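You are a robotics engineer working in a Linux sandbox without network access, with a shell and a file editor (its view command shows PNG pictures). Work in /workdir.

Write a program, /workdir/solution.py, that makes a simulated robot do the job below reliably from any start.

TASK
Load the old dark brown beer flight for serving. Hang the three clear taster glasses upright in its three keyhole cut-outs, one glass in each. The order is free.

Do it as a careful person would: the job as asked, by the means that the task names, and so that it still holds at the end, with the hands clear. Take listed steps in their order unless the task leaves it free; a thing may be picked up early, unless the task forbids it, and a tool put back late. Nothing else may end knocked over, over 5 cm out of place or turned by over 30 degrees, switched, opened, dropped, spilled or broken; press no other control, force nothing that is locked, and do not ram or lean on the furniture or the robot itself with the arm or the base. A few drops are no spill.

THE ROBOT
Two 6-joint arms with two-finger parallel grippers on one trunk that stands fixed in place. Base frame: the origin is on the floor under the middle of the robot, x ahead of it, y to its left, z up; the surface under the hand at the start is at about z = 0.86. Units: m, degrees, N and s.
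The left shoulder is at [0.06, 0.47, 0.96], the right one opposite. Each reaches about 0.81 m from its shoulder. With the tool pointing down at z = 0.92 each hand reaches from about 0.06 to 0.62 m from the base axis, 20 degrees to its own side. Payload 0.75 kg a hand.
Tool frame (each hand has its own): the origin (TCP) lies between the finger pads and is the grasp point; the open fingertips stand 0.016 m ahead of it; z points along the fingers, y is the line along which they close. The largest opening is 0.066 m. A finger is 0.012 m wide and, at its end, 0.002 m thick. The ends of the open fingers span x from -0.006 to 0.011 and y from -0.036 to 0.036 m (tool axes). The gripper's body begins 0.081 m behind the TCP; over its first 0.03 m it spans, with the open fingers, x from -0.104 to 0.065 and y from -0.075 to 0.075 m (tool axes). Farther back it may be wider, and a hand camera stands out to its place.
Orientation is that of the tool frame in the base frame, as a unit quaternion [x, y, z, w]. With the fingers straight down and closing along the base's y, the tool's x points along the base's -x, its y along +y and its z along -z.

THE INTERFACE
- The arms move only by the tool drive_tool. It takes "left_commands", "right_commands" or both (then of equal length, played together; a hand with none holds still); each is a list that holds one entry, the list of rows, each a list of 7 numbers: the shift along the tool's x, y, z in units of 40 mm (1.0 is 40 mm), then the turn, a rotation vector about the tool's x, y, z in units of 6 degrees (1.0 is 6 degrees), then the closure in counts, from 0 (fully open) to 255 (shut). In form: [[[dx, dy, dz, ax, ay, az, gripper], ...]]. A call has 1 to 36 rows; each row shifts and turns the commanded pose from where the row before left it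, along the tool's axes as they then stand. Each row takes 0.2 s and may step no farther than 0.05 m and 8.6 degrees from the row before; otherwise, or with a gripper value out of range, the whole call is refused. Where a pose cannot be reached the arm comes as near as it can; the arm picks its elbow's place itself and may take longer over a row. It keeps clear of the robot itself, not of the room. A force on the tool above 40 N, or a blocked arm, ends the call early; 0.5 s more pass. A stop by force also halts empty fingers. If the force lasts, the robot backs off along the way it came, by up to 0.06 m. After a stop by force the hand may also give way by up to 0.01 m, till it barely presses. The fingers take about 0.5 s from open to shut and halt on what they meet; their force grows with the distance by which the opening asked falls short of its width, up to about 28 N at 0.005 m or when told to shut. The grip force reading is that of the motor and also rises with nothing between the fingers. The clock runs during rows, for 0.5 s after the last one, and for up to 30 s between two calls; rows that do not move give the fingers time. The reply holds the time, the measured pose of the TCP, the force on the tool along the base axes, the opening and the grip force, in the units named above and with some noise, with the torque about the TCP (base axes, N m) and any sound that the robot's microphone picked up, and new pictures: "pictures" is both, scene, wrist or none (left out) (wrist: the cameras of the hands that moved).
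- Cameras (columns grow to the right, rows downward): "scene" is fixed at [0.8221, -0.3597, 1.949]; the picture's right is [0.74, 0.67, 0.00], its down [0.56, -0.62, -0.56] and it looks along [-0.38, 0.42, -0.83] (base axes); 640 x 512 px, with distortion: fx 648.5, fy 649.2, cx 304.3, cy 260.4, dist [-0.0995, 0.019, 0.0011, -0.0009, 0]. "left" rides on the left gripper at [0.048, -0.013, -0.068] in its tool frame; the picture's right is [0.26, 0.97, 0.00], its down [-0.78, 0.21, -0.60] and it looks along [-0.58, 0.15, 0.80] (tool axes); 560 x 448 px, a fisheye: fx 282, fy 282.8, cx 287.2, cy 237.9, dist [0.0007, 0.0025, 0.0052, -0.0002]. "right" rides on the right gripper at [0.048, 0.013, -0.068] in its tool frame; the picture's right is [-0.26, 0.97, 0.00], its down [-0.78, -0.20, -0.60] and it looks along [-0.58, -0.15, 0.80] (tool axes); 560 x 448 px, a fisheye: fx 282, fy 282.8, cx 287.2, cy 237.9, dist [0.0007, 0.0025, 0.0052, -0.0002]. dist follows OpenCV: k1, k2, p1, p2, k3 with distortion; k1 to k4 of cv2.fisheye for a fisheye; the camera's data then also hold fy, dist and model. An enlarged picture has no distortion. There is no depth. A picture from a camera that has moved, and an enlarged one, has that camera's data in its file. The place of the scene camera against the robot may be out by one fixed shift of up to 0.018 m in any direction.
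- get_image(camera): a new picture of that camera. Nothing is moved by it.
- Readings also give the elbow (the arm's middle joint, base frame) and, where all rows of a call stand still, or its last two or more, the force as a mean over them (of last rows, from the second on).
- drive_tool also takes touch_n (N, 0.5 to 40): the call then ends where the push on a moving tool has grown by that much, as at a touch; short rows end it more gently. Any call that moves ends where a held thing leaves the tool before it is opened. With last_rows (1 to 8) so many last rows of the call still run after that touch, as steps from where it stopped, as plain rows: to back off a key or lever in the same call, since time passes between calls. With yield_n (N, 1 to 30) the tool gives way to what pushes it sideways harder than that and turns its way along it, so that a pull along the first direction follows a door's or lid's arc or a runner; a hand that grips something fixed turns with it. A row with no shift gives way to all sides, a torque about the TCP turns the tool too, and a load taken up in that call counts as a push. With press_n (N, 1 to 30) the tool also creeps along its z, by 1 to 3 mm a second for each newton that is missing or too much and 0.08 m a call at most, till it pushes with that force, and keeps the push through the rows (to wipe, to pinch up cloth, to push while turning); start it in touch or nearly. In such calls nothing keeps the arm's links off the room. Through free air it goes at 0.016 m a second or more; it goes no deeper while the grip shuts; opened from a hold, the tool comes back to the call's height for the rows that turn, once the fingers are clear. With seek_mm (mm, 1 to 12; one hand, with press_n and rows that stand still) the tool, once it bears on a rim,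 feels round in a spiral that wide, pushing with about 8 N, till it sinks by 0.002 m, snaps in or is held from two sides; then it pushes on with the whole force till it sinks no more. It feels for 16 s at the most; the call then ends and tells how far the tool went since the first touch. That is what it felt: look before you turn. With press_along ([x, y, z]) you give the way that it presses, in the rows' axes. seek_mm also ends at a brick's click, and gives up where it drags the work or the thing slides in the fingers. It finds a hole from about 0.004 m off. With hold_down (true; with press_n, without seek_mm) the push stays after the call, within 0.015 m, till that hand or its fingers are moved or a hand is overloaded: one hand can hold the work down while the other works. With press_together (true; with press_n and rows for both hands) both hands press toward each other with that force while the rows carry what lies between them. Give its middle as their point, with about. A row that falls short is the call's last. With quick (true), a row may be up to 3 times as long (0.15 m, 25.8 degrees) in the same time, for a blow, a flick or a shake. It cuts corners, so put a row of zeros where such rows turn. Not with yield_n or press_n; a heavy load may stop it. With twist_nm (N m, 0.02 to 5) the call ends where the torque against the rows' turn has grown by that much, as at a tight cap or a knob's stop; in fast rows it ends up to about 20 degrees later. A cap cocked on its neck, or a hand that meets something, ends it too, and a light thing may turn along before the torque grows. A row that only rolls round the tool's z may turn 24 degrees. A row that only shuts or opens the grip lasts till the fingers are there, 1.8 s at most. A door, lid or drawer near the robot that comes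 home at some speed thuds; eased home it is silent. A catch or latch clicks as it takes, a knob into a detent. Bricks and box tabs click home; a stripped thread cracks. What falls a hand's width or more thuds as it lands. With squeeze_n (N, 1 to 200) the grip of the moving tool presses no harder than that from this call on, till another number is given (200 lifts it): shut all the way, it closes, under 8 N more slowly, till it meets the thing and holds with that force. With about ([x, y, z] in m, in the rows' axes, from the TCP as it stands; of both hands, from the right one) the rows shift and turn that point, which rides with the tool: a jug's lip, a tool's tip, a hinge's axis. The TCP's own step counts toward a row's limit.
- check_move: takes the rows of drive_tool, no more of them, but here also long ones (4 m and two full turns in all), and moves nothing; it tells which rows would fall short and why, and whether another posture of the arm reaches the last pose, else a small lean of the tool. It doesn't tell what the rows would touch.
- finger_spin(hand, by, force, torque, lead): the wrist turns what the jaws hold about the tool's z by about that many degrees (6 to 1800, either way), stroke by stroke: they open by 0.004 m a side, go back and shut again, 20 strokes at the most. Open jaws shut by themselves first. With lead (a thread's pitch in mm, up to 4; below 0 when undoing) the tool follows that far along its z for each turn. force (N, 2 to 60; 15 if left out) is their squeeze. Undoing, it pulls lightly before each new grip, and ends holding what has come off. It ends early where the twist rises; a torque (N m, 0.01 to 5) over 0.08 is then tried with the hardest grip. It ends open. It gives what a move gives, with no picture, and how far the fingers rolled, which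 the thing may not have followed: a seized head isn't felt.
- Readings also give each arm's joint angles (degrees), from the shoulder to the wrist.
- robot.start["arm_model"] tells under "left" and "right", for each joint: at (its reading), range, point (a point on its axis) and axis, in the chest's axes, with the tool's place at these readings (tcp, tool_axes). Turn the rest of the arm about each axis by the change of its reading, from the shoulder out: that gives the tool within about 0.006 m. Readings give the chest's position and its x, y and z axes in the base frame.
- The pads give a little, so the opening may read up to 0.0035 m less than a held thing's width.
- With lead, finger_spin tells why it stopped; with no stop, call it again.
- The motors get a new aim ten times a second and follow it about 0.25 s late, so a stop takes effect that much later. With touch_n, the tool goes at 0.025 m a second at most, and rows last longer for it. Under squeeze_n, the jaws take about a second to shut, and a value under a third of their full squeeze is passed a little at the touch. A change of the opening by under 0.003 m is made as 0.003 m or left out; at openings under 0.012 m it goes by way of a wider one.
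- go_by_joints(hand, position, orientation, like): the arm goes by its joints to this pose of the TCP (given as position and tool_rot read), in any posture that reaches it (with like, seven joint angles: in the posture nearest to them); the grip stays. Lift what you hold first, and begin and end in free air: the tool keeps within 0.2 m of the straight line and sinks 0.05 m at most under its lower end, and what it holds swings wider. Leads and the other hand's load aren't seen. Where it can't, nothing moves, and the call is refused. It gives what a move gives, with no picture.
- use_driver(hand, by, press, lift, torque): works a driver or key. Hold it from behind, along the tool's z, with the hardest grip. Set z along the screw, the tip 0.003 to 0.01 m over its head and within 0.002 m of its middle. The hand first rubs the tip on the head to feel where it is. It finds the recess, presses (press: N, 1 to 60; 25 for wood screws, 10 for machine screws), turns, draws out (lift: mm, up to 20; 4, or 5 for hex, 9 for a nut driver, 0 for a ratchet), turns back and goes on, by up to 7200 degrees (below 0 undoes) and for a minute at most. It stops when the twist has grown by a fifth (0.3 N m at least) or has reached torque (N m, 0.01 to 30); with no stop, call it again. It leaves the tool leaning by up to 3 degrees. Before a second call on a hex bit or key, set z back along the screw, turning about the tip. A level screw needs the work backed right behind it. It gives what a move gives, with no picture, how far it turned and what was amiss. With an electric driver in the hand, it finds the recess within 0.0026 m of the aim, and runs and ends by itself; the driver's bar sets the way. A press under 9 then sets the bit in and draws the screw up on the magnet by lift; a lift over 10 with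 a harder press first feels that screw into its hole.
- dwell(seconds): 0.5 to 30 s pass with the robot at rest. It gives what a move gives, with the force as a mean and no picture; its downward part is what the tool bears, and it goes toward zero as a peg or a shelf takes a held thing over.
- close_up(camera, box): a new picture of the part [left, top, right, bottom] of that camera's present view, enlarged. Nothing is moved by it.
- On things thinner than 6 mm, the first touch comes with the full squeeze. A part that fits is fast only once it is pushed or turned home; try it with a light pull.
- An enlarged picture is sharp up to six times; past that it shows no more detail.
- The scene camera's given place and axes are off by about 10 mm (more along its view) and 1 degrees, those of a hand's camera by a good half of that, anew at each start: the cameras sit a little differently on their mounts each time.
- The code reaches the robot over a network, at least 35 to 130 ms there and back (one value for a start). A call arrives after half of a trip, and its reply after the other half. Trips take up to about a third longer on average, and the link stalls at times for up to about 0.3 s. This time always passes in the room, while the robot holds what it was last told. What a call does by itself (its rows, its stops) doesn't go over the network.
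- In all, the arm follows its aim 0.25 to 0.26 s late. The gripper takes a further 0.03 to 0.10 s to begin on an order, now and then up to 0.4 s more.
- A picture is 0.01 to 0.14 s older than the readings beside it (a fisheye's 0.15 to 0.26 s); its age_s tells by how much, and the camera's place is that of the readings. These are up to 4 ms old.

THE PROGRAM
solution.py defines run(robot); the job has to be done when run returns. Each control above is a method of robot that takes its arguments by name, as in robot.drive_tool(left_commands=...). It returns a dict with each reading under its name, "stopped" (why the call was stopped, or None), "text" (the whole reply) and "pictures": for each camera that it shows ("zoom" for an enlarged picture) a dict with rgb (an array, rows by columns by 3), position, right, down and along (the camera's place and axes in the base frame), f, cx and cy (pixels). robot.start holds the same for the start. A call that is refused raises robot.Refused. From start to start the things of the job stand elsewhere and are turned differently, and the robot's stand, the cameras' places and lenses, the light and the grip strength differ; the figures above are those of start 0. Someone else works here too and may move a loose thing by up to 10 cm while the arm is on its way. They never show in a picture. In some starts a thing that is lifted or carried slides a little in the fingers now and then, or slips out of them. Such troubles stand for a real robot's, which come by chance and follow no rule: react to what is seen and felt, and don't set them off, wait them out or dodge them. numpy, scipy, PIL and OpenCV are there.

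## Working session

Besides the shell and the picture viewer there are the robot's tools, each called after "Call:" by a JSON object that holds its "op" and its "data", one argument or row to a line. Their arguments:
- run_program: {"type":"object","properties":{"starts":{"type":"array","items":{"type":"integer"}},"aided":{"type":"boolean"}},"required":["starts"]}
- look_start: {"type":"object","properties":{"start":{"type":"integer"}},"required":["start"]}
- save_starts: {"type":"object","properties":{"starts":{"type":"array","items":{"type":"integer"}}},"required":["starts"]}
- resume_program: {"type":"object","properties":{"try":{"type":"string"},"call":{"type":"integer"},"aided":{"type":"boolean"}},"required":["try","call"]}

Start 0 reads:
time: 0.0
left_position: [0.3419, 0.2412, 1.0914]
left_tool_rot: [0.0, 1.0, 0.004, -0.004]
left_ft_force: [0.5, 0.8, -0.2]
left_ft_torque: [-0.01, -0.02, -0.02]
left_width: 0.066
left_finger_force: 0.0
left_joint angles: [39.0, 1.5, 0.0, 82.2, 0.0, 97.0, 39.0]
left_elbow: [0.112, 0.428, 1.2579]
right_position: [0.2784, -0.0821, 1.0902]
right_tool_rot: [0.0, 1.0, -0.005, -0.003]
right_ft_force: [-0.7, 1.0, -0.1]
right_ft_torque: [-0.02, 0.0, 0.0]
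right_width: 0.066
right_finger_force: 0.0
right_joint angles: [60.7, 19.3, 0.0, 57.9, 0.0, 103.5, 60.6]
right_elbow: [0.136, -0.335, 1.224]
chest position: [-0.0001, 0.0, 0.9602]
chest axes: [[1.0, -0.0002, 0.0], [0.0002, 1.0, 0.0], [0.0, 0.0, 1.0]]
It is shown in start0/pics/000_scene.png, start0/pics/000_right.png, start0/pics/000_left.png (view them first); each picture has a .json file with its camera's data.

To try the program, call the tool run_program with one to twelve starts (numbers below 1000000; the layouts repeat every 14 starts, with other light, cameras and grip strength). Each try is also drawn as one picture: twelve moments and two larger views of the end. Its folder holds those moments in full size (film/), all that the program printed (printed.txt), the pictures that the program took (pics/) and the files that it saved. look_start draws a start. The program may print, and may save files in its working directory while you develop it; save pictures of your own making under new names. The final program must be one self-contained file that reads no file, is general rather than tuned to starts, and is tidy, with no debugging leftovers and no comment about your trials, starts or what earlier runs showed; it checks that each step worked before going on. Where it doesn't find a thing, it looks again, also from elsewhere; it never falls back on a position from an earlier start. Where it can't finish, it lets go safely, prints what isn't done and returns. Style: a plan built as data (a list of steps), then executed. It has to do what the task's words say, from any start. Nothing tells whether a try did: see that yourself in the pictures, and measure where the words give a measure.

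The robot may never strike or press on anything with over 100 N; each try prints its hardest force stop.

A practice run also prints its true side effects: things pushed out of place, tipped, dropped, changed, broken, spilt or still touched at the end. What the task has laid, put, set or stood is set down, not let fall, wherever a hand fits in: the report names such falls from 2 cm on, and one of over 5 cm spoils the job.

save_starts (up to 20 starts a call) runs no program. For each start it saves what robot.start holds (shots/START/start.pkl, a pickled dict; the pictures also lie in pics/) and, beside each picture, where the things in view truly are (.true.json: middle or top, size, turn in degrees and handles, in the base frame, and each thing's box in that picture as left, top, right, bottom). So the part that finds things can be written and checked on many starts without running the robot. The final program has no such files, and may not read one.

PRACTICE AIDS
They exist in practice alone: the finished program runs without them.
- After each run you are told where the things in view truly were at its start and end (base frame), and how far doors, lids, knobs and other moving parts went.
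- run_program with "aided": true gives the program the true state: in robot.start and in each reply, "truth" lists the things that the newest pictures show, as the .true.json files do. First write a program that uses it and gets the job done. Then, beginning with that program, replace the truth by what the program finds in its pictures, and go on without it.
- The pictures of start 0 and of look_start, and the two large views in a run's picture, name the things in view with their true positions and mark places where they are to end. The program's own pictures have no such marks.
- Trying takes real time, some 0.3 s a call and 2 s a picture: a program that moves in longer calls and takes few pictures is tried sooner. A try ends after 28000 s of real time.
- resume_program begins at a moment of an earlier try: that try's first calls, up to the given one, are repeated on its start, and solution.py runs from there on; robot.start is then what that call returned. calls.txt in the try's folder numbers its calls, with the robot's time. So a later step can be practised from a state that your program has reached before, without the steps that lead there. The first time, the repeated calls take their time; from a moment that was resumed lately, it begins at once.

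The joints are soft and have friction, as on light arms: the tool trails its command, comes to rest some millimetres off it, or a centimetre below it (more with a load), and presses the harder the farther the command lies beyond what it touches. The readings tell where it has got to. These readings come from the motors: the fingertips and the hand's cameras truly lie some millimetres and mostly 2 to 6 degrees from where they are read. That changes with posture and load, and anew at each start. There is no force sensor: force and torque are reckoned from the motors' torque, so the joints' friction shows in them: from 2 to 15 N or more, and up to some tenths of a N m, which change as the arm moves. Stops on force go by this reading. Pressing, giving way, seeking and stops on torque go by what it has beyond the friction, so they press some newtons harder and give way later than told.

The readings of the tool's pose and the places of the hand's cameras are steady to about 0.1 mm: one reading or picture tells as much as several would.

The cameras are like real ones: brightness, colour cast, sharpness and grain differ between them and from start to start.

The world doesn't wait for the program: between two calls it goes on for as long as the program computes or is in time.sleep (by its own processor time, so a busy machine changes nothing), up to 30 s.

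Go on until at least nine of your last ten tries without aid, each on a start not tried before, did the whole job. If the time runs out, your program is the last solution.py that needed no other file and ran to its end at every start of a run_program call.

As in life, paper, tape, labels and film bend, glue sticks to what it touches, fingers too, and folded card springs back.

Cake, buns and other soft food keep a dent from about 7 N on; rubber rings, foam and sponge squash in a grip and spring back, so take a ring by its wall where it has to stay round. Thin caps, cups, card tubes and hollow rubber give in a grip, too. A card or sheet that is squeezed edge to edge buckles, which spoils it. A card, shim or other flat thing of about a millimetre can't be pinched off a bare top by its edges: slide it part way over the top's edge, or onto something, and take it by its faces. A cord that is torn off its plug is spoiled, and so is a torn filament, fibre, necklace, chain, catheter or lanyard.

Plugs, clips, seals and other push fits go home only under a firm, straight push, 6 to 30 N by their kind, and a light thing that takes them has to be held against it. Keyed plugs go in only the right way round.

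```bash
cd /workdir; ls -laR . | head -50; for f in start0/pics/*.json; do echo $f; cat $f; echo; done; nproc; python3 -c "import cv2, scipy, numpy; print(cv2.__version__, scipy.__version__, numpy.__version__)"
```

```text
.:
total 16
drwxr-xr-x  4 agent agent 4096 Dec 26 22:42 .
drwxr-xr-x 22 root  root  4096 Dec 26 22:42 ..
drwxr-xr-x  2 agent agent 4096 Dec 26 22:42 pics
drwxr-xr-x  3 agent agent 4096 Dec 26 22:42 start0

./pics:
total 8
drwxr-xr-x 2 agent agent 4096 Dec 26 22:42 .
drwxr-xr-x 4 agent agent 4096 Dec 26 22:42 ..

./start0:
total 12
drwxr-xr-x 3 agent agent 4096 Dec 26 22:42 .
drwxr-xr-x 4 agent agent 4096 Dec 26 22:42 ..
drwxr-xr-x 2 agent agent 4096 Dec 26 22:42 pics

./start0/pics:
total 1036
drwxr-xr-x 2 agent agent   4096 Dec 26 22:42 .
drwxr-xr-x 3 agent agent   4096 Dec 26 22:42 ..
-rw-r--r-- 1 agent agent    272 Jan  1  1970 000_left.json
-rw-r--r-- 1 agent agent 307850 Jan  1  1970 000_left.png
-rw-r--r-- 1 agent agent    276 Jan  1  1970 000_right.json
-rw-r--r-- 1 agent agent 315322 Jan  1  1970 000_right.png
-rw-r--r-- 1 agent agent    274 Jan  1  1970 000_scene.json
-rw-r--r-- 1 agent agent 409640 Jan  1  1970 000_scene.png
start0/pics/000_left.json
{"position": [0.2958, 0.2289, 1.1599], "right": [-0.2541, 0.9672, 0.0094], "down": [0.781, 0.1994, 0.5919], "along": [0.5705, 0.1578, -0.806], "f": 282.0, "cx": 287.2, "cy": 237.9, "fy": 282.8, "dist": [0.0007, 0.0025, 0.0052, -0.0002], "model": "fisheye", "age_s": 0.229}
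start0/pics/000_right.json
{"position": [0.2314, -0.0689, 1.1587], "right": [0.2566, 0.9665, -0.0125], "down": [0.7786, -0.199, 0.5951], "along": [0.5727, -0.1624, -0.8036], "f": 282.0, "cx": 287.2, "cy": 237.9, "fy": 282.8, "dist": [0.0007, 0.0025, 0.0052, -0.0002], "model": "fisheye", "age_s": 0.224}
start0/pics/000_scene.json
{"position": [0.8221, -0.3597, 1.949], "right": [0.7421, 0.6703, 0.0], "down": [0.5556, -0.6151, -0.5594], "along": [-0.375, 0.4151, -0.8289], "f": 648.5, "cx": 304.3, "cy": 260.4, "fy": 649.2, "dist": [-0.0995, 0.019, 0.0011, -0.0009, 0], "model": "radial", "age_s": 0.085}
2
4.12.0 1.16.1 2.3.5
```

View /workdir/start0/pics/000_scene.png

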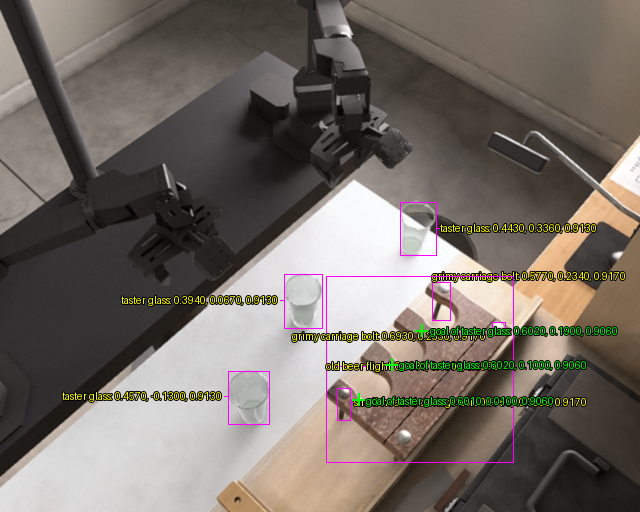

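View /workdir/start0/pics/000_right.png

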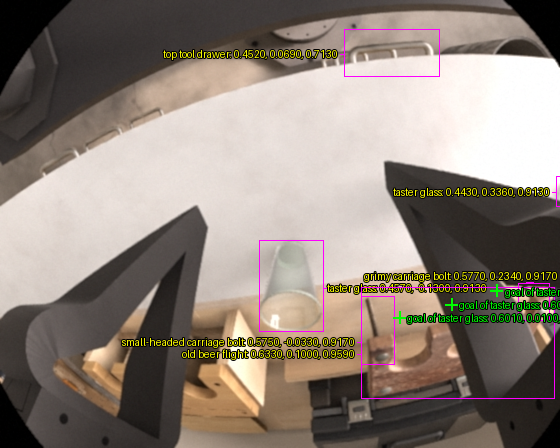

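View /workdir/start0/pics/000_left.png

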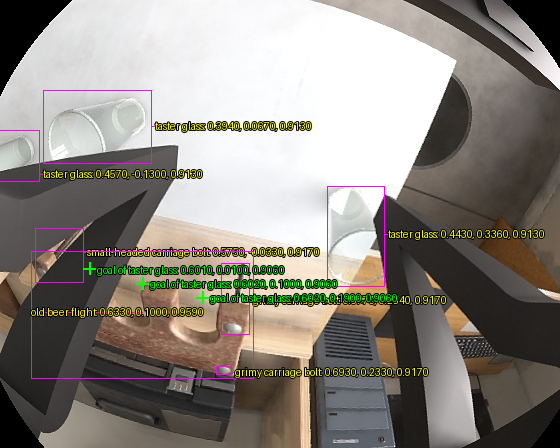

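Call:
{"op": "save_starts", "data": {
  "starts": [0,1,2,3,4,5,6,7,8,9,10,11,12,13]
}}

```text
shots/0: start.pkl, pics/000_scene.true.json, pics/000_right.true.json, pics/000_left.true.json
shots/1: start.pkl, pics/000_scene.true.json, pics/000_right.true.json, pics/000_left.true.json
shots/2: start.pkl, pics/000_scene.true.json, pics/000_right.true.json, pics/000_left.true.json
shots/3: start.pkl, pics/000_scene.true.json, pics/000_right.true.json, pics/000_left.true.json
shots/4: start.pkl, pics/000_scene.true.json, pics/000_right.true.json, pics/000_left.true.json
shots/5: start.pkl, pics/000_scene.true.json, pics/000_right.true.json, pics/000_left.true.json
shots/6: start.pkl, pics/000_scene.true.json, pics/000_right.true.json, pics/000_left.true.json
shots/7: start.pkl, pics/000_scene.true.json, pics/000_right.true.json, pics/000_left.true.json
shots/8: start.pkl, pics/000_scene.true.json, pics/000_right.true.json, pics/000_left.true.json
shots/9: start.pkl, pics/000_scene.true.json, pics/000_right.true.json, pics/000_left.true.json
shots/10: start.pkl, pics/000_scene.true.json, pics/000_right.true.json, pics/000_left.true.json
shots/11: start.pkl, pics/000_scene.true.json, pics/000_right.true.json, pics/000_left.true.json
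shots/12: start.pkl, pics/000_scene.true.json, pics/000_right.true.json, pics/000_left.true.json
shots/13: start.pkl, pics/000_scene.true.json, pics/000_right.true.json, pics/000_left.true.json
```

```bash
cd /workdir; ls shots/0 shots/0/pics; cat shots/0/pics/000_scene.true.json; echo; python3 -c "
import pickle, pprint
s=pickle.load(open('shots/0/start.pkl','rb'))
for k,v in s.items():
    if k=='pictures':
        for c,p in v.items():
            print(c,{a:(b if a!='rgb' else b.shape) for a,b in p.items()})
    else:
        print(k, ':', v)
"
```

```text
shots/0:
pics
start.pkl

shots/0/pics:
000_left.json
000_left.png
000_left.true.json
000_right.json
000_right.png
000_right.true.json
000_scene.json
000_scene.png
000_scene.true.json
{"time_s": 0.0, "things": [{"name": "taster glass", "centre": [0.443, 0.336, 0.913], "size": [0.067, 0.065, 0.105], "yaw": 38.0, "tilt": 0, "foot_top_z": [0.86, 0.965], "box": [400, 202, 436, 255]}, {"name": "old beer flight first keyhole", "top": [0.602, 0.19, 0.906], "size": [0.054, 0.054], "yaw": -90.0}, {"name": "taster glass", "centre": [0.394, 0.067, 0.913], "size": [0.067, 0.065, 0.105], "yaw": 132.0, "tilt": 0, "foot_top_z": [0.86, 0.965], "box": [284, 274, 322, 328]}, {"name": "old beer flight second keyhole", "top": [0.602, 0.1, 0.906], "size": [0.054, 0.054], "yaw": -90.0}, {"name": "taster glass", "centre": [0.457, -0.13, 0.913], "size": [0.067, 0.065, 0.105], "yaw": -159.0, "tilt": 0, "foot_top_z": [0.86, 0.965], "box": [228, 371, 269, 424]}, {"name": "old beer flight third keyhole", "top": [0.601, 0.01, 0.906], "size": [0.054, 0.054], "yaw": -90.0}, {"name": "grimy carriage bolt", "centre": [0.577, 0.234, 0.917], "size": [0.022, 0.021, 0.113], "yaw": -90.0, "tilt": 0, "foot_top_z": [0.86, 0.973], "box": [432, 282, 450,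 320]}, {"name": "small-headed carriage bolt", "centre": [0.575, -0.033, 0.917], "size": [0.02, 0.019, 0.113], "yaw": -90.0, "tilt": 0, "foot_top_z": [0.86, 0.973], "box": [337, 388, 350, 420]}, {"name": "old beer flight", "centre": [0.633, 0.1, 0.959], "size": [0.302, 0.162, 0.02], "yaw": -90.0, "tilt": 0, "foot_top_z": [0.949, 0.969], "box": [326, 276, 513, 462]}, {"name": "grimy carriage bolt", "centre": [0.693, 0.233, 0.917], "size": [0.022, 0.021, 0.113], "yaw": -90.0, "tilt": 0, "foot_top_z": [0.86, 0.973], "box": [492, 322, 505, 334]}, {"name": "top tool drawer", "centre": [0.452, 0.069, 0.713], "handles": [[0.224, 0.069, 0.745]], "moves": "slides", "axis": [-1.0, 0.0, 0.0], "now": 0.0, "shut_open": [0.0, 0.36]}]}
stopped : None
text : time: 0.0
left_position: [0.3419, 0.2412, 1.0914]
left_tool_rot: [0.0, 1.0, 0.004, -0.004]
left_ft_force: [0.5, 0.8, -0.2]
left_ft_torque: [-0.01, -0.02, -0.02]
left_width: 0.066
left_finger_force: 0.0
left_joint angles: [39.0, 1.5, 0.0, 82.2, 0.0, 97.0, 39.0]
left_elbow: [0.112, 0.428, 1.2579]
right_position: [0.2784, -0.0821, 1.0902]
right_tool_rot: [0.0, 1.0, -0.005, -0.003]
right_ft_force: [-0.7, 1.0, -0.1]
right_ft_torque: [-0.02, 0.0, 0.0]
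right_width: 0.066
right_finger_force: 0.0
right_joint angles: [60.7, 19.3, 0.0, 57.9, 0.0, 103.5, 60.6]
right_elbow: [0.136, -0.335, 1.224]
chest position: [-0.0001, 0.0, 0.9602]
chest axes: [[1.0, -0.0002, 0.0], [0.0002, 1.0, 0.0], [0.0, 0.0, 1.0]]
time : 0.0
left_position : [0.3419, 0.2412, 1.0914]
left_tool_rot : [0.0, 1.0, 0.004, -0.004]
left_ft_force : [0.5, 0.8, -0.2]
left_ft_torque : [-0.01, -0.02, -0.02]
left_width : 0.066
left_finger_force : 0.0
left_joint angles : [39.0, 1.5, 0.0, 82.2, 0.0, 97.0, 39.0]
left_elbow : [0.112, 0.428, 1.2579]
right_position : [0.2784, -0.0821, 1.0902]
right_tool_rot : [0.0, 1.0, -0.005, -0.003]
right_ft_force : [-0.7, 1.0, -0.1]
right_ft_torque : [-0.02, 0.0, 0.0]
right_width : 0.066
right_finger_force : 0.0
right_joint angles : [60.7, 19.3, 0.0, 57.9, 0.0, 103.5, 60.6]
right_elbow : [0.136, -0.335, 1.224]
chest position : [-0.0001, 0.0, 0.9602]
chest axes : [[1.0, -0.0002, 0.0], [0.0002, 1.0, 0.0], [0.0, 0.0, 1.0]]
scene {'position': array([ 0.8221, -0.3597,  1.949 ]), 'right': array([0.7421, 0.6703, 0.    ]), 'down': array([ 0.5556, -0.6151, -0.5594]), 'along': array([-0.375 ,  0.4151, -0.8289]), 'f': 648.5, 'cx': 304.3, 'cy': 260.4, 'fy': 649.2, 'dist': array([-0.0995,  0.019 ,  0.0011, -0.0009,  0.    ]), 'model': 'radial', 'age_s': 0.085, 'rgb': (512, 640, 3)}
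right {'position': array([ 0.2314, -0.0689,  1.1587]), 'right': array([ 0.2566,  0.9665, -0.0125]), 'down': array([ 0.7786, -0.199 ,  0.5951]), 'along': array([ 0.5727, -0.1624, -0.8036]), 'f': 282.0, 'cx': 287.2, 'cy': 237.9, 'fy': 282.8, 'dist': array([ 0.0007,  0.0025,  0.0052, -0.0002]), 'model': 'fisheye', 'age_s': 0.224, 'rgb': (448, 560, 3)}
left {'position': array([0.2958, 0.2289, 1.1599]), 'right': array([-0.2541,  0.9672,  0.0094]), 'down': array([0.781 , 0.1994, 0.5919]), 'along': array([ 0.5705,  0.1578, -0.806 ]), 'f': 282.0, 'cx': 287.2, 'cy': 237.9, 'fy': 282.8, 'dist': array([ 0.0007,  0.0025,  0.0052, -0.0002]), 'model': 'fisheye', 'age_s': 0.229, 'rgb': (448, 560, 3)}
arm_model : {'left': {'at': [39.04, 1.48, 0.0, 82.23, -0.02, 97.0, 38.96], 'range': [[-175.0, 175.0], [-104.0, 70.0], [0.0, 0.0], [2.0, 178.0], [-175.0, 175.0], [-105.0, 126.0], [-175.0, 175.0]], 'point': [[0.06, 0.47, -0.048], [0.06, 0.47, 0.0], [0.06, 0.47, 0.0], [0.1122, 0.4276, 0.2984], [0.2666, 0.3024, 0.3203], [0.3438, 0.2398, 0.3312], [0.3429, 0.2406, 0.2265]], 'axis': [[0.0, 0.0, -1.0], [0.6299, 0.7767, 0.0], [0.0, 0.0, 0.0], [0.6299, 0.7767, 0.0], [-0.772, 0.6261, -0.1096], [0.6299, 0.7767, 0.0004], [0.0093, -0.008, 0.9999]], 'slides': [False, False, False, False, False, False, False], 'tcp': [0.342, 0.2414, 0.1315], 'tool_axes': [[-1.0, 0.0006, 0.0085], [0.0007, 1.0, 0.008], [-0.0085, 0.008, -0.9999]]}, 'right': {'at': [60.66, 19.28, 0.0, 57.9, 0.0, 103.54, 60.57], 'range': [[-175.0, 175.0], [-104.0, 70.0], [0.0, 0.0], [2.0, 178.0], [-175.0, 175.0], [-105.0, 126.0], [-175.0, 175.0]], 'point': [[0.06, -0.47, -0.0481], [0.06, -0.47, 0.0], [0.06, -0.47, 0.0], [0.1361, -0.3346, 0.2635], [0.2316, -0.1646, 0.3079], [0.2794, -0.0796, 0.3301], [0.2788, -0.0808, 0.2253]], 'axis': [[0.0, 0.0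, 1.0], [-0.8717, 0.49, 0.0], [0.0, 0.0, 0.0], [-0.8717, 0.49, 0.0], [0.4778, 0.85, 0.2219], [-0.8717, 0.49, -0.0001], [-0.0061, -0.011, -0.9999]], 'slides': [False, False, False, False, False, False, False], 'tcp': [0.2783, -0.0818, 0.1303], 'tool_axes': [[-1.0, -0.0008, 0.0053], [-0.0008, 0.9999, -0.011], [-0.0053, -0.011, -0.9999]]}}
```

```bash
cd /workdir; python3 -c "
import json,pickle
for i in range(14):
    t=json.load(open(f'shots/{i}/pics/000_scene.true.json'))
    s=pickle.load(open(f'shots/{i}/start.pkl','rb'))
    print('---',i, s['left_position'], s['right_position'], s['chest position'], s['pictures']['scene']['position'], s['arm_model']['left']['point'][1])
    for th in t['things']:
        if 'drawer' in th['name']: continue
        print('  ',th['name'], th.get('centre',th.get('top')), th.get('size'), th.get('yaw'), th.get('tilt'), th.get('foot_top_z'))
"
python3 -c "
from PIL import Image
import numpy as np
ims=[Image.open(f'shots/{i}/pics/000_scene.png').convert('RGB') for i in range(14)]
for k in range(3):
    sub=ims[k*6:(k+1)*6]
    W=Image.new('RGB',(640*3,512*2))
    for j,im in enumerate(sub): W.paste(im,((j%3)*640,(j//3)*512))
    W.save(f'/tmp/scenes{k}.png')
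"
```

```text
--- 0 [0.3419, 0.2412, 1.0914] [0.2784, -0.0821, 1.0902] [-0.0001, 0.0, 0.9602] [ 0.8221 -0.3597  1.949 ] [0.06, 0.47, 0.0]
   taster glass [0.443, 0.336, 0.913] [0.067, 0.065, 0.105] 38.0 0 [0.86, 0.965]
   old beer flight first keyhole [0.602, 0.19, 0.906] [0.054, 0.054] -90.0 None None
   taster glass [0.394, 0.067, 0.913] [0.067, 0.065, 0.105] 132.0 0 [0.86, 0.965]
   old beer flight second keyhole [0.602, 0.1, 0.906] [0.054, 0.054] -90.0 None None
   taster glass [0.457, -0.13, 0.913] [0.067, 0.065, 0.105] -159.0 0 [0.86, 0.965]
   old beer flight third keyhole [0.601, 0.01, 0.906] [0.054, 0.054] -90.0 None None
   grimy carriage bolt [0.577, 0.234, 0.917] [0.022, 0.021, 0.113] -90.0 0 [0.86, 0.973]
   small-headed carriage bolt [0.575, -0.033, 0.917] [0.02, 0.019, 0.113] -90.0 0 [0.86, 0.973]
   old beer flight [0.633, 0.1, 0.959] [0.302, 0.162, 0.02] -90.0 0 [0.949, 0.969]
   grimy carriage bolt [0.693, 0.233, 0.917] [0.022, 0.021, 0.113] -90.0 0 [0.86, 0.973]
--- 1 [0.3144, 0.1634, 1.0916] [0.275, -0.0933, 1.1135] [0.0, -0.0001, 0.96] [0.8107 0.3172 1.5918] [0.06, 0.47, 0.0]
   taster glass [0.35, 0.194, 0.913] [0.067, 0.065, 0.105] -177.0 0 [0.86, 0.965]
   old beer flight first keyhole [0.552, 0.24, 0.906] [0.054, 0.054] -90.0 None None
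   taster glass [0.414, -0.008, 0.913] [0.067, 0.065, 0.105] 177.0 0 [0.86, 0.965]
   old beer flight second keyhole [0.552, 0.15, 0.906] [0.054, 0.054] -90.0 None None
   taster glass [0.406, -0.144, 0.913] [0.067, 0.065, 0.105] -101.0 0 [0.86, 0.965]
   old beer flight third keyhole [0.551, 0.06, 0.906] [0.054, 0.054] -90.0 None None
   grimy carriage bolt [0.527, 0.284, 0.917] [0.022, 0.021, 0.113] -90.0 0 [0.86, 0.973]
   small-headed carriage bolt [0.525, 0.017, 0.917] [0.02, 0.019, 0.113] -90.0 0 [0.86, 0.973]
   old beer flight [0.583, 0.15, 0.959] [0.302, 0.162, 0.02] -90.0 0 [0.949, 0.969]
   grimy carriage bolt [0.643, 0.283, 0.917] [0.022, 0.021, 0.113] -90.0 0 [0.86, 0.973]
   grimy carriage bolt [0.641, 0.025, 0.917] [0.022, 0.021, 0.113] -90.0 0 [0.86, 0.973]
   oak flight board [0.58, -0.35, 0.975] [0.302, 0.162, 0.02] -90.0 0 [0.965, 0.985]
--- 2 [0.3149, 0.1623, 1.0913] [0.2817, -0.0703, 1.0905] [0.0001, -0.0001, 0.96] [0.8127 0.264  1.593 ] [0.06, 0.47, 0.0]
   taster glass [0.418, 0.3, 0.913] [0.067, 0.065, 0.105] 177.0 0 [0.86, 0.965]
   old beer flight first keyhole [0.552, 0.14, 0.906] [0.054, 0.054] -90.0 None None
   taster glass [0.284, 0.005, 0.913] [0.067, 0.065, 0.105] 82.0 0 [0.86, 0.965]
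   old beer flight second keyhole [0.552, 0.05, 0.906] [0.054, 0.054] -90.0 None None
   taster glass [0.403, -0.218, 0.913] [0.067, 0.065, 0.105] -111.0 0 [0.86, 0.965]
   old beer flight third keyhole [0.551, -0.04, 0.906] [0.054, 0.054] -90.0 None None
   grimy carriage bolt [0.527, 0.185, 0.917] [0.022, 0.021, 0.113] -90.0 0 [0.86, 0.973]
   small-headed carriage bolt [0.525, -0.083, 0.917] [0.02, 0.019, 0.113] -90.0 0 [0.86, 0.973]
   old beer flight [0.583, 0.05, 0.959] [0.302, 0.162, 0.02] -90.0 0 [0.949, 0.969]
   grimy carriage bolt [0.643, 0.183, 0.917] [0.022, 0.021, 0.113] -90.0 0 [0.86, 0.973]
   grimy carriage bolt [0.641, -0.075, 0.917] [0.022, 0.021, 0.113] -90.0 0 [0.86, 0.973]
--- 3 [0.2992, 0.7482, 1.0763] [0.2733, -0.0964, 1.091] [-0.0001, 0.0001, 0.9602] [0.226  0.914  1.7171] [0.06, 0.47, 0.0]
   taster glass [0.447, 0.275, 0.913] [0.067, 0.065, 0.105] -80.0 0 [0.86, 0.965]
   taster glass [0.346, -0.038, 0.913] [0.067, 0.065, 0.105] -55.0 0 [0.86, 0.965]
   taster glass [0.424, -0.195, 0.913] [0.067, 0.065, 0.105] -130.0 0 [0.86, 0.965]
   old beer flight third keyhole [0.601, 0.01, 0.906] [0.054, 0.054] -90.0 None None
   small-headed carriage bolt [0.575, -0.033, 0.917] [0.02, 0.019, 0.113] -90.0 0 [0.86, 0.973]
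   work light button [0.51, 0.418, 1.153] None None None None
   old beer flight [0.633, 0.1, 0.959] [0.302, 0.162, 0.02] -90.0 0 [0.949, 0.969]
--- 4 [0.2746, 0.094, 1.0914] [0.2633, -0.122, 1.1194] [0.0001, 0.0, 0.96] [ 0.2011 -0.6514  1.4832] [0.06, 0.47, 0.0]
   taster glass [0.482, 0.034, 0.913] [0.067, 0.065, 0.105] -177.0 0 [0.86, 0.965]
   old beer flight first keyhole [0.652, 0.14, 0.906] [0.054, 0.054] -90.0 None None
   taster glass [0.424, -0.151, 0.913] [0.067, 0.065, 0.105] -141.0 0 [0.86, 0.965]
   old beer flight second keyhole [0.652, 0.05, 0.906] [0.054, 0.054] -90.0 None None
   taster glass [0.673, -0.205, 0.913] [0.067, 0.065, 0.105] -58.0 0 [0.86, 0.965]
   old beer flight third keyhole [0.651, -0.04, 0.906] [0.054, 0.054] -90.0 None None
   grimy carriage bolt [0.627, 0.185, 0.917] [0.022, 0.021, 0.113] -90.0 0 [0.86, 0.973]
   work light button [0.56, 0.368, 1.153] None None None None
   small-headed carriage bolt [0.625, -0.083, 0.917] [0.02, 0.019, 0.113] -90.0 0 [0.86, 0.973]
   old beer flight [0.683, 0.05, 0.959] [0.302, 0.162, 0.02] -90.0 0 [0.949, 0.969]
--- 5 [0.2883, 0.7553, 1.0784] [0.2736, -0.0951, 1.0909] [-0.0, -0.0002, 0.9601] [-0.0742  0.5993  1.7986] [0.06, 0.47, 0.0]
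   taster glass [0.508, 0.336, 0.913] [0.067, 0.065, 0.105] -26.0 0 [0.86, 0.965]
   taster glass [0.415, 0.034, 0.913] [0.067, 0.065, 0.105] 57.0 0 [0.86, 0.965]
   taster glass [0.416, -0.205, 0.913] [0.067, 0.065, 0.105] 69.0 0 [0.86, 0.965]
   old beer flight third keyhole [0.601, 0.01, 0.906] [0.054, 0.054] -90.0 None None
   small-headed carriage bolt [0.575, -0.033, 0.917] [0.02, 0.019, 0.113] -90.0 0 [0.86, 0.973]
   work light button [0.51, 0.418, 1.153] None None None None
   old beer flight [0.633, 0.1, 0.959] [0.302, 0.162, 0.02] -90.0 0 [0.949, 0.969]
--- 6 [0.2614, 0.1262, 1.0912] [0.2706, -0.1053, 1.1224] [0.0, -0.0, 0.9598] [0.2419 0.6206 1.5265] [0.06, 0.47, 0.0]
   taster glass [0.353, 0.251, 0.913] [0.067, 0.065, 0.105] 91.0 0 [0.86, 0.965]
   old beer flight first keyhole [0.602, 0.14, 0.906] [0.054, 0.054] -90.0 None None
   taster glass [0.405, -0.016, 0.913] [0.067, 0.065, 0.105] 45.0 0 [0.86, 0.965]
   old beer flight second keyhole [0.602, 0.05, 0.906] [0.054, 0.054] -90.0 None None
   taster glass [0.425, -0.202, 0.913] [0.067, 0.065, 0.105] -117.0 0 [0.86, 0.965]
   old beer flight third keyhole [0.601, -0.04, 0.906] [0.054, 0.054] -90.0 None None
   work light button [0.51, 0.368, 1.153] None None None None
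   grimy carriage bolt [0.577, 0.185, 0.917] [0.022, 0.021, 0.113] -90.0 0 [0.86, 0.973]
   small-headed carriage bolt [0.575, -0.083, 0.917] [0.02, 0.019, 0.113] -90.0 0 [0.86, 0.973]
   old beer flight [0.633, 0.05, 0.959] [0.302, 0.162, 0.02] -90.0 0 [0.949, 0.969]
--- 7 [0.2601, 0.1291, 1.0914] [0.2703, -0.1042, 1.0914] [-0.0, 0.0001, 0.9599] [ 0.9319 -0.0029  1.6206] [0.06, 0.47, 0.0]
   taster glass [0.44, 0.32, 0.913] [0.067, 0.065, 0.105] 103.0 0 [0.86, 0.965]
   old beer flight first keyhole [0.602, 0.19, 0.906] [0.054, 0.054] -90.0 None None
   taster glass [0.405, -0.122, 0.913] [0.067, 0.065, 0.105] -68.0 0 [0.86, 0.965]
   old beer flight second keyhole [0.602, 0.1, 0.906] [0.054, 0.054] -90.0 None None
   taster glass [0.526, -0.172, 0.913] [0.067, 0.065, 0.105] -44.0 0 [0.86, 0.965]
   old beer flight third keyhole [0.601, 0.01, 0.906] [0.054, 0.054] -90.0 None None
   small-headed carriage bolt [0.575, -0.033, 0.917] [0.02, 0.019, 0.113] -90.0 0 [0.86, 0.973]
   grimy carriage bolt [0.577, 0.235, 0.917] [0.022, 0.021, 0.113] -90.0 0 [0.86, 0.973]
   old beer flight [0.633, 0.1, 0.959] [0.302, 0.162, 0.02] -90.0 0 [0.949, 0.969]
--- 8 [0.2925, 0.2004, 1.1152] [0.2815, -0.0701, 1.0905] [0.0001, -0.0001, 0.9601] [ 0.7297 -0.2152  1.667 ] [0.06, 0.47, 0.0]
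   taster glass [0.364, 0.184, 0.913] [0.067, 0.065, 0.105] -37.0 0 [0.86, 0.965]
   old beer flight first keyhole [0.602, 0.19, 0.906] [0.054, 0.054] -90.0 None None
   taster glass [0.338, 0.076, 0.913] [0.067, 0.065, 0.105] 121.0 0 [0.86, 0.965]
   old beer flight second keyhole [0.602, 0.1, 0.906] [0.054, 0.054] -90.0 None None
   taster glass [0.382, -0.083, 0.913] [0.067, 0.065, 0.105] 75.0 0 [0.86, 0.965]
   old beer flight third keyhole [0.601, 0.01, 0.906] [0.054, 0.054] -90.0 None None
   small-headed carriage bolt [0.575, -0.033, 0.917] [0.02, 0.019, 0.113] -90.0 0 [0.86, 0.973]
   grimy carriage bolt [0.577, 0.235, 0.917] [0.022, 0.021, 0.113] -90.0 0 [0.86, 0.973]
   old beer flight [0.633, 0.1, 0.959] [0.302, 0.162, 0.02] -90.0 0 [0.949, 0.969]
   grimy carriage bolt [0.691, -0.025, 0.917] [0.022, 0.021, 0.113] -90.0 0 [0.86, 0.973]
--- 9 [0.3707, 0.2891, 1.0923] [0.292, -0.0139, 1.0887] [-0.0, -0.0001, 0.9601] [ 0.2464 -0.5573  1.8655] [0.06, 0.47, 0.0]
   taster glass [0.421, 0.355, 0.913] [0.067, 0.065, 0.105] -115.0 0 [0.86, 0.965]
   old beer flight first keyhole [0.602, 0.24, 0.906] [0.054, 0.054] -90.0 None None
   taster glass [0.393, 0.137, 0.913] [0.067, 0.065, 0.105] -82.0 0 [0.86, 0.965]
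   taster glass [0.484, -0.03, 0.913] [0.067, 0.065, 0.105] 0.0 0 [0.86, 0.965]
   old beer flight third keyhole [0.601, 0.06, 0.906] [0.054, 0.054] -90.0 None None
   grimy carriage bolt [0.577, 0.285, 0.917] [0.022, 0.021, 0.113] -90.0 0 [0.86, 0.973]
   small-headed carriage bolt [0.575, 0.017, 0.917] [0.02, 0.019, 0.113] -90.0 0 [0.86, 0.973]
   old beer flight [0.633, 0.15, 0.959] [0.302, 0.162, 0.02] -90.0 0 [0.949, 0.969]
   grimy carriage bolt [0.693, 0.283, 0.917] [0.022, 0.021, 0.113] -90.0 0 [0.86, 0.973]
   grimy carriage bolt [0.691, 0.025, 0.917] [0.022, 0.021, 0.113] -90.0 0 [0.86, 0.973]
--- 10 [0.3138, 0.166, 1.1118] [0.2771, -0.0869, 1.0901] [-0.0001, -0.0, 0.96] [0.8002 0.0612 1.6544] [0.06, 0.47, 0.0]
   taster glass [0.353, 0.19, 0.913] [0.067, 0.065, 0.105] 137.0 0 [0.86, 0.965]
   old beer flight first keyhole [0.552, 0.19, 0.906] [0.054, 0.054] -90.0 None None
   taster glass [0.42, -0.011, 0.913] [0.067, 0.065, 0.105] -17.0 0 [0.86, 0.965]
   old beer flight second keyhole [0.552, 0.1, 0.906] [0.054, 0.054] -90.0 None None
   taster glass [0.491, -0.174, 0.913] [0.067, 0.065, 0.105] -162.0 0 [0.86, 0.965]
   old beer flight third keyhole [0.551, 0.01, 0.906] [0.054, 0.054] -90.0 None None
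   grimy carriage bolt [0.527, 0.235, 0.917] [0.022, 0.021, 0.113] -90.0 0 [0.86, 0.973]
   small-headed carriage bolt [0.525, -0.033, 0.917] [0.02, 0.019, 0.113] -90.0 0 [0.86, 0.973]
   old beer flight [0.583, 0.1, 0.959] [0.302, 0.162, 0.02] -90.0 0 [0.949, 0.969]
   grimy carriage bolt [0.643, 0.233, 0.917] [0.022, 0.021, 0.113] -90.0 0 [0.86, 0.973]
   grimy carriage bolt [0.641, -0.025, 0.917] [0.022, 0.021, 0.113] -90.0 0 [0.86, 0.973]
--- 11 [0.256, 0.7752, 1.0773] [0.283, -0.0639, 1.1176] [-0.0001, 0.0001, 0.96] [-0.1264  1.036   2.0324] [0.06, 0.47, 0.0]
   taster glass [0.536, 0.385, 0.913] [0.067, 0.065, 0.105] 97.0 0 [0.86, 0.965]
   taster glass [0.354, 0.069, 0.913] [0.067, 0.065, 0.105] 129.0 0 [0.86, 0.965]
   taster glass [0.588, -0.054, 0.913] [0.067, 0.065, 0.105] -102.0 0 [0.86, 0.965]
   old beer flight third keyhole [0.601, 0.06, 0.906] [0.054, 0.054] -90.0 None None
   small-headed carriage bolt [0.575, 0.017, 0.917] [0.02, 0.019, 0.113] -90.0 0 [0.86, 0.973]
   work light button [0.51, 0.468, 1.153] None None None None
--- 12 [0.3099, 0.1715, 1.0917] [0.2853, -0.0525, 1.1114] [0.0001, -0.0001, 0.9602] [ 0.7534 -0.2191  1.6145] [0.06, 0.47, 0.0]
   taster glass [0.441, 0.289, 0.913] [0.067, 0.065, 0.105] -132.0 0 [0.86, 0.965]
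   old beer flight first keyhole [0.552, 0.14, 0.906] [0.054, 0.054] -90.0 None None
   taster glass [0.305, 0.064, 0.913] [0.067, 0.065, 0.105] -28.0 0 [0.86, 0.965]
   old beer flight second keyhole [0.552, 0.05, 0.906] [0.054, 0.054] -90.0 None None
   taster glass [0.344, -0.17, 0.913] [0.067, 0.065, 0.105] -167.0 0 [0.86, 0.965]
   old beer flight third keyhole [0.551, -0.04, 0.906] [0.054, 0.054] -90.0 None None
   grimy carriage bolt [0.527, 0.185, 0.917] [0.022, 0.021, 0.113] -90.0 0 [0.86, 0.973]
   small-headed carriage bolt [0.525, -0.083, 0.917] [0.02, 0.019, 0.113] -90.0 0 [0.86, 0.973]
   old beer flight [0.583, 0.05, 0.959] [0.302, 0.162, 0.02] -90.0 0 [0.949, 0.969]
   grimy carriage bolt [0.643, 0.183, 0.917] [0.022, 0.021, 0.113] -90.0 0 [0.86, 0.973]
   grimy carriage bolt [0.641, -0.075, 0.917] [0.022, 0.021, 0.113] -90.0 0 [0.86, 0.973]
--- 13 [0.2673, 0.1127, 1.0919] [0.2673, -0.1122, 1.0909] [0.0001, -0.0001, 0.96] [0.8859 0.2213 1.5869] [0.06, 0.47, 0.0]
   taster glass [0.325, 0.212, 0.913] [0.067, 0.065, 0.105] 118.0 0 [0.86, 0.965]
   old beer flight first keyhole [0.602, 0.19, 0.906] [0.054, 0.054] -90.0 None None
   taster glass [0.333, -0.087, 0.913] [0.067, 0.065, 0.105] 167.0 0 [0.86, 0.965]
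   old beer flight second keyhole [0.602, 0.1, 0.906] [0.054, 0.054] -90.0 None None
   taster glass [0.505, -0.168, 0.913] [0.067, 0.065, 0.105] 109.0 0 [0.86, 0.965]
   old beer flight third keyhole [0.601, 0.01, 0.906] [0.054, 0.054] -90.0 None None
   small-headed carriage bolt [0.575, -0.033, 0.917] [0.02, 0.019, 0.113] -90.0 0 [0.86, 0.973]
   grimy carriage bolt [0.577, 0.235, 0.917] [0.022, 0.021, 0.113] -90.0 0 [0.86, 0.973]
   old beer flight [0.633, 0.1, 0.959] [0.302, 0.162, 0.02] -90.0 0 [0.949, 0.969]
```

View /tmp/scenes0.png

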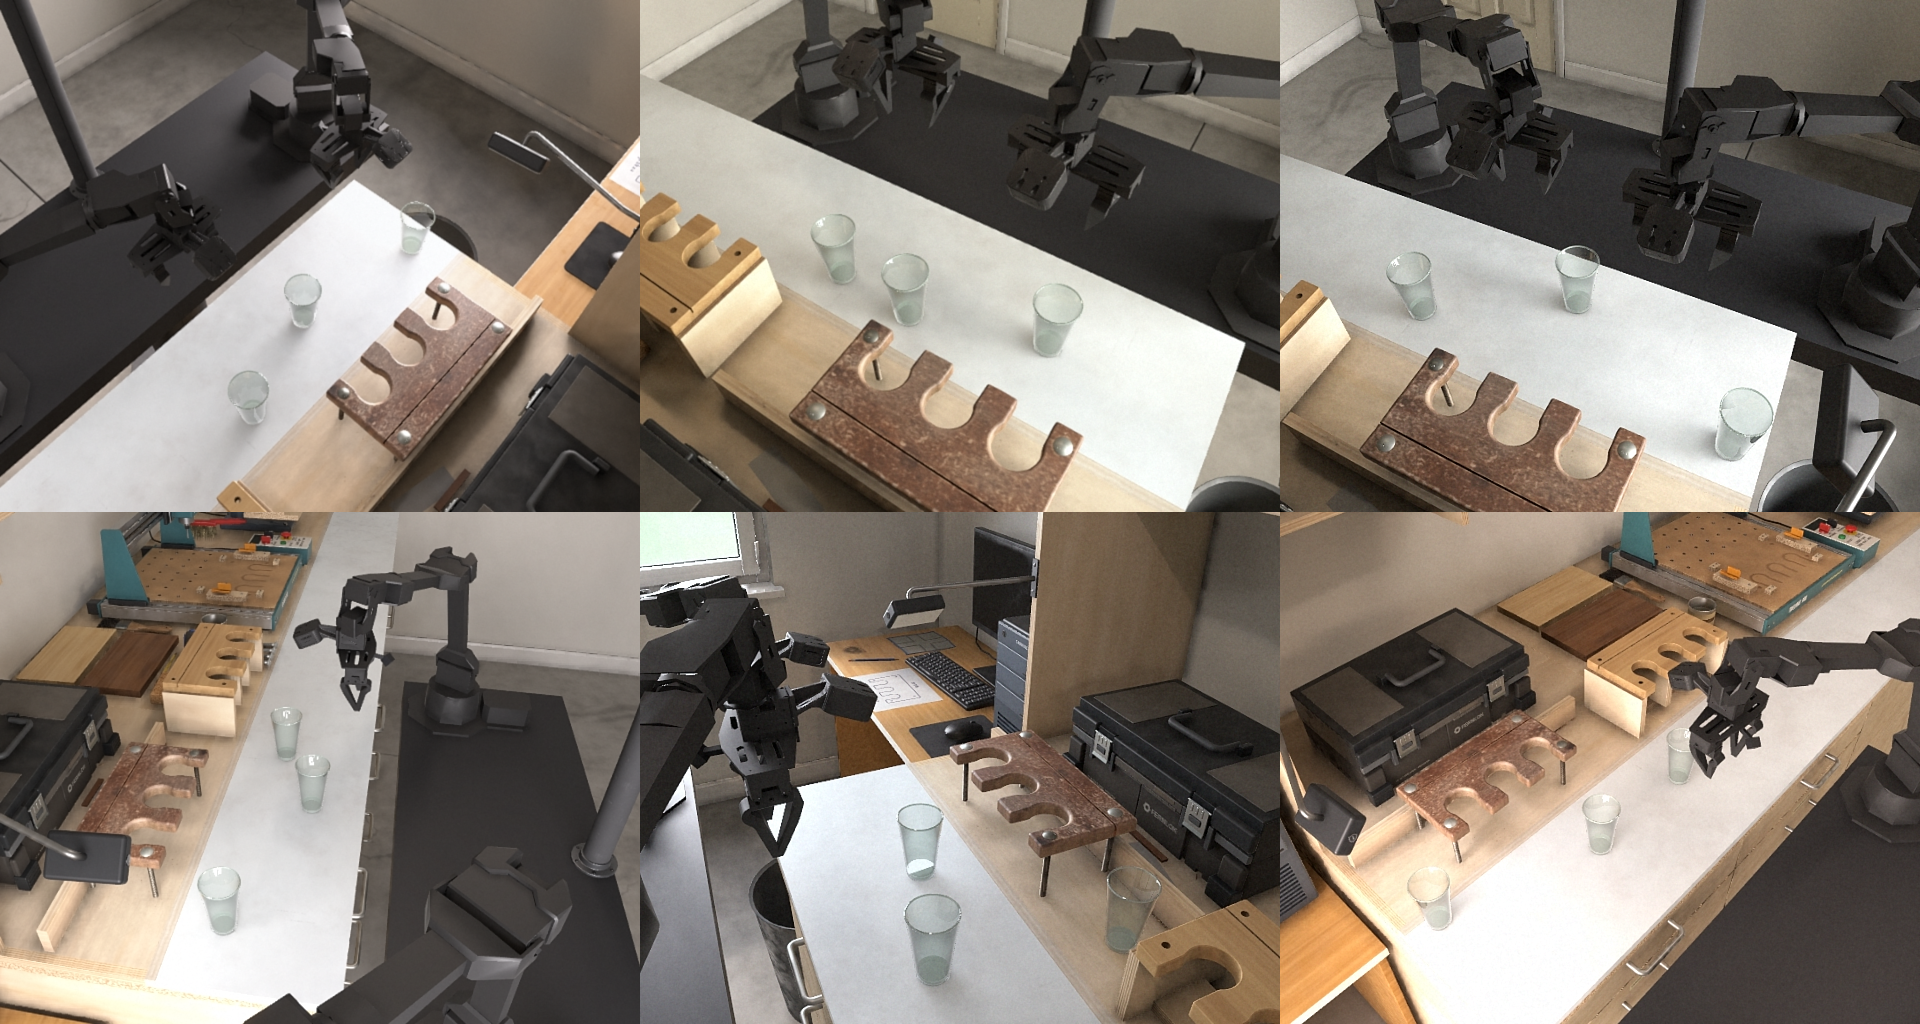

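View /tmp/scenes1.png

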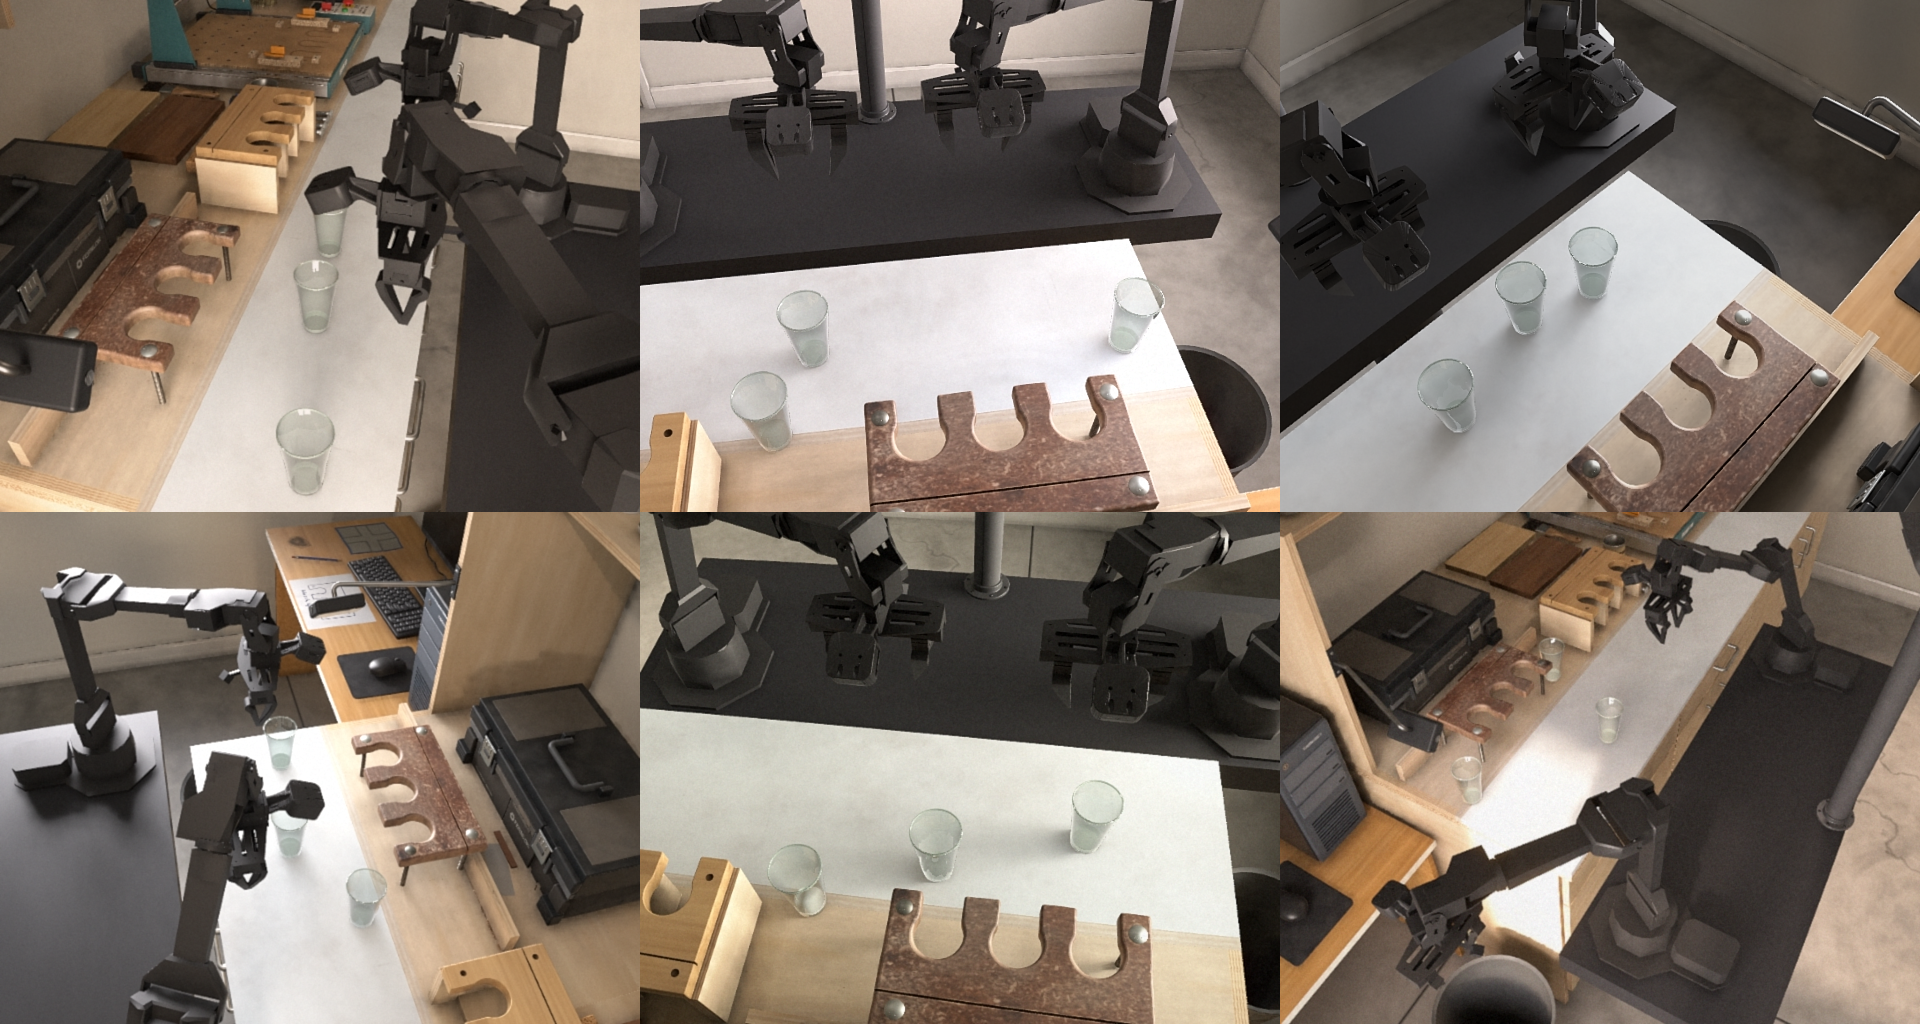

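```bash
cd /workdir; python3 -c "
from PIL import Image
import numpy as np
ims=[]
for i in range(6):
    ims.append(Image.open(f'shots/{i}/pics/000_left.png').convert('RGB'))
    ims.append(Image.open(f'shots/{i}/pics/000_right.png').convert('RGB'))
W=Image.new('RGB',(560*4,448*3))
for j,im in enumerate(ims): W.paste(im,((j%4)*560,(j//4)*448))
W=W.resize((1792,1075))
W.save('/tmp/hands0.png')
im=Image.open('shots/7/pics/000_scene.png').crop((40,260,600,512)).resize((1680,756),Image.BICUBIC); im.save('/tmp/z.png')
"
python3 -c "
import json,pickle
seen={}
for i in range(14):
  for c in ('scene','left','right'):
    t=json.load(open(f'/workdir/shots/{i}/pics/000_{c}.true.json'))
    for th in t['things']:
        if 'glass' in th['name'] or 'keyhole' in th['name']: continue
        seen.setdefault(th['name'],[]).append((i,th.get('centre',th.get('top')),th.get('size')))
for k,v in seen.items(): print(k,v[:3])
"
```

```text
grimy carriage bolt [(0, [0.577, 0.234, 0.917], [0.022, 0.021, 0.113]), (0, [0.693, 0.233, 0.917], [0.022, 0.021, 0.113]), (0, [0.577, 0.234, 0.917], [0.022, 0.021, 0.113])]
small-headed carriage bolt [(0, [0.575, -0.033, 0.917], [0.02, 0.019, 0.113]), (0, [0.575, -0.033, 0.917], [0.02, 0.019, 0.113]), (0, [0.575, -0.033, 0.917], [0.02, 0.019, 0.113])]
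old beer flight [(0, [0.633, 0.1, 0.959], [0.302, 0.162, 0.02]), (0, [0.633, 0.1, 0.959], [0.302, 0.162, 0.02]), (0, [0.633, 0.1, 0.959], [0.302, 0.162, 0.02])]
top tool drawer [(0, [0.452, 0.069, 0.713], None), (0, [0.452, 0.069, 0.713], None), (0, [0.452, 0.069, 0.713], None)]
oak flight board [(1, [0.58, -0.35, 0.975], [0.302, 0.162, 0.02]), (1, [0.58, -0.35, 0.975], [0.302, 0.162, 0.02]), (1, [0.58, -0.35, 0.975], [0.302, 0.162, 0.02])]
work light button [(3, [0.51, 0.418, 1.153], None), (3, [0.51, 0.418, 1.153], None), (3, [0.51, 0.418, 1.153], None)]
```

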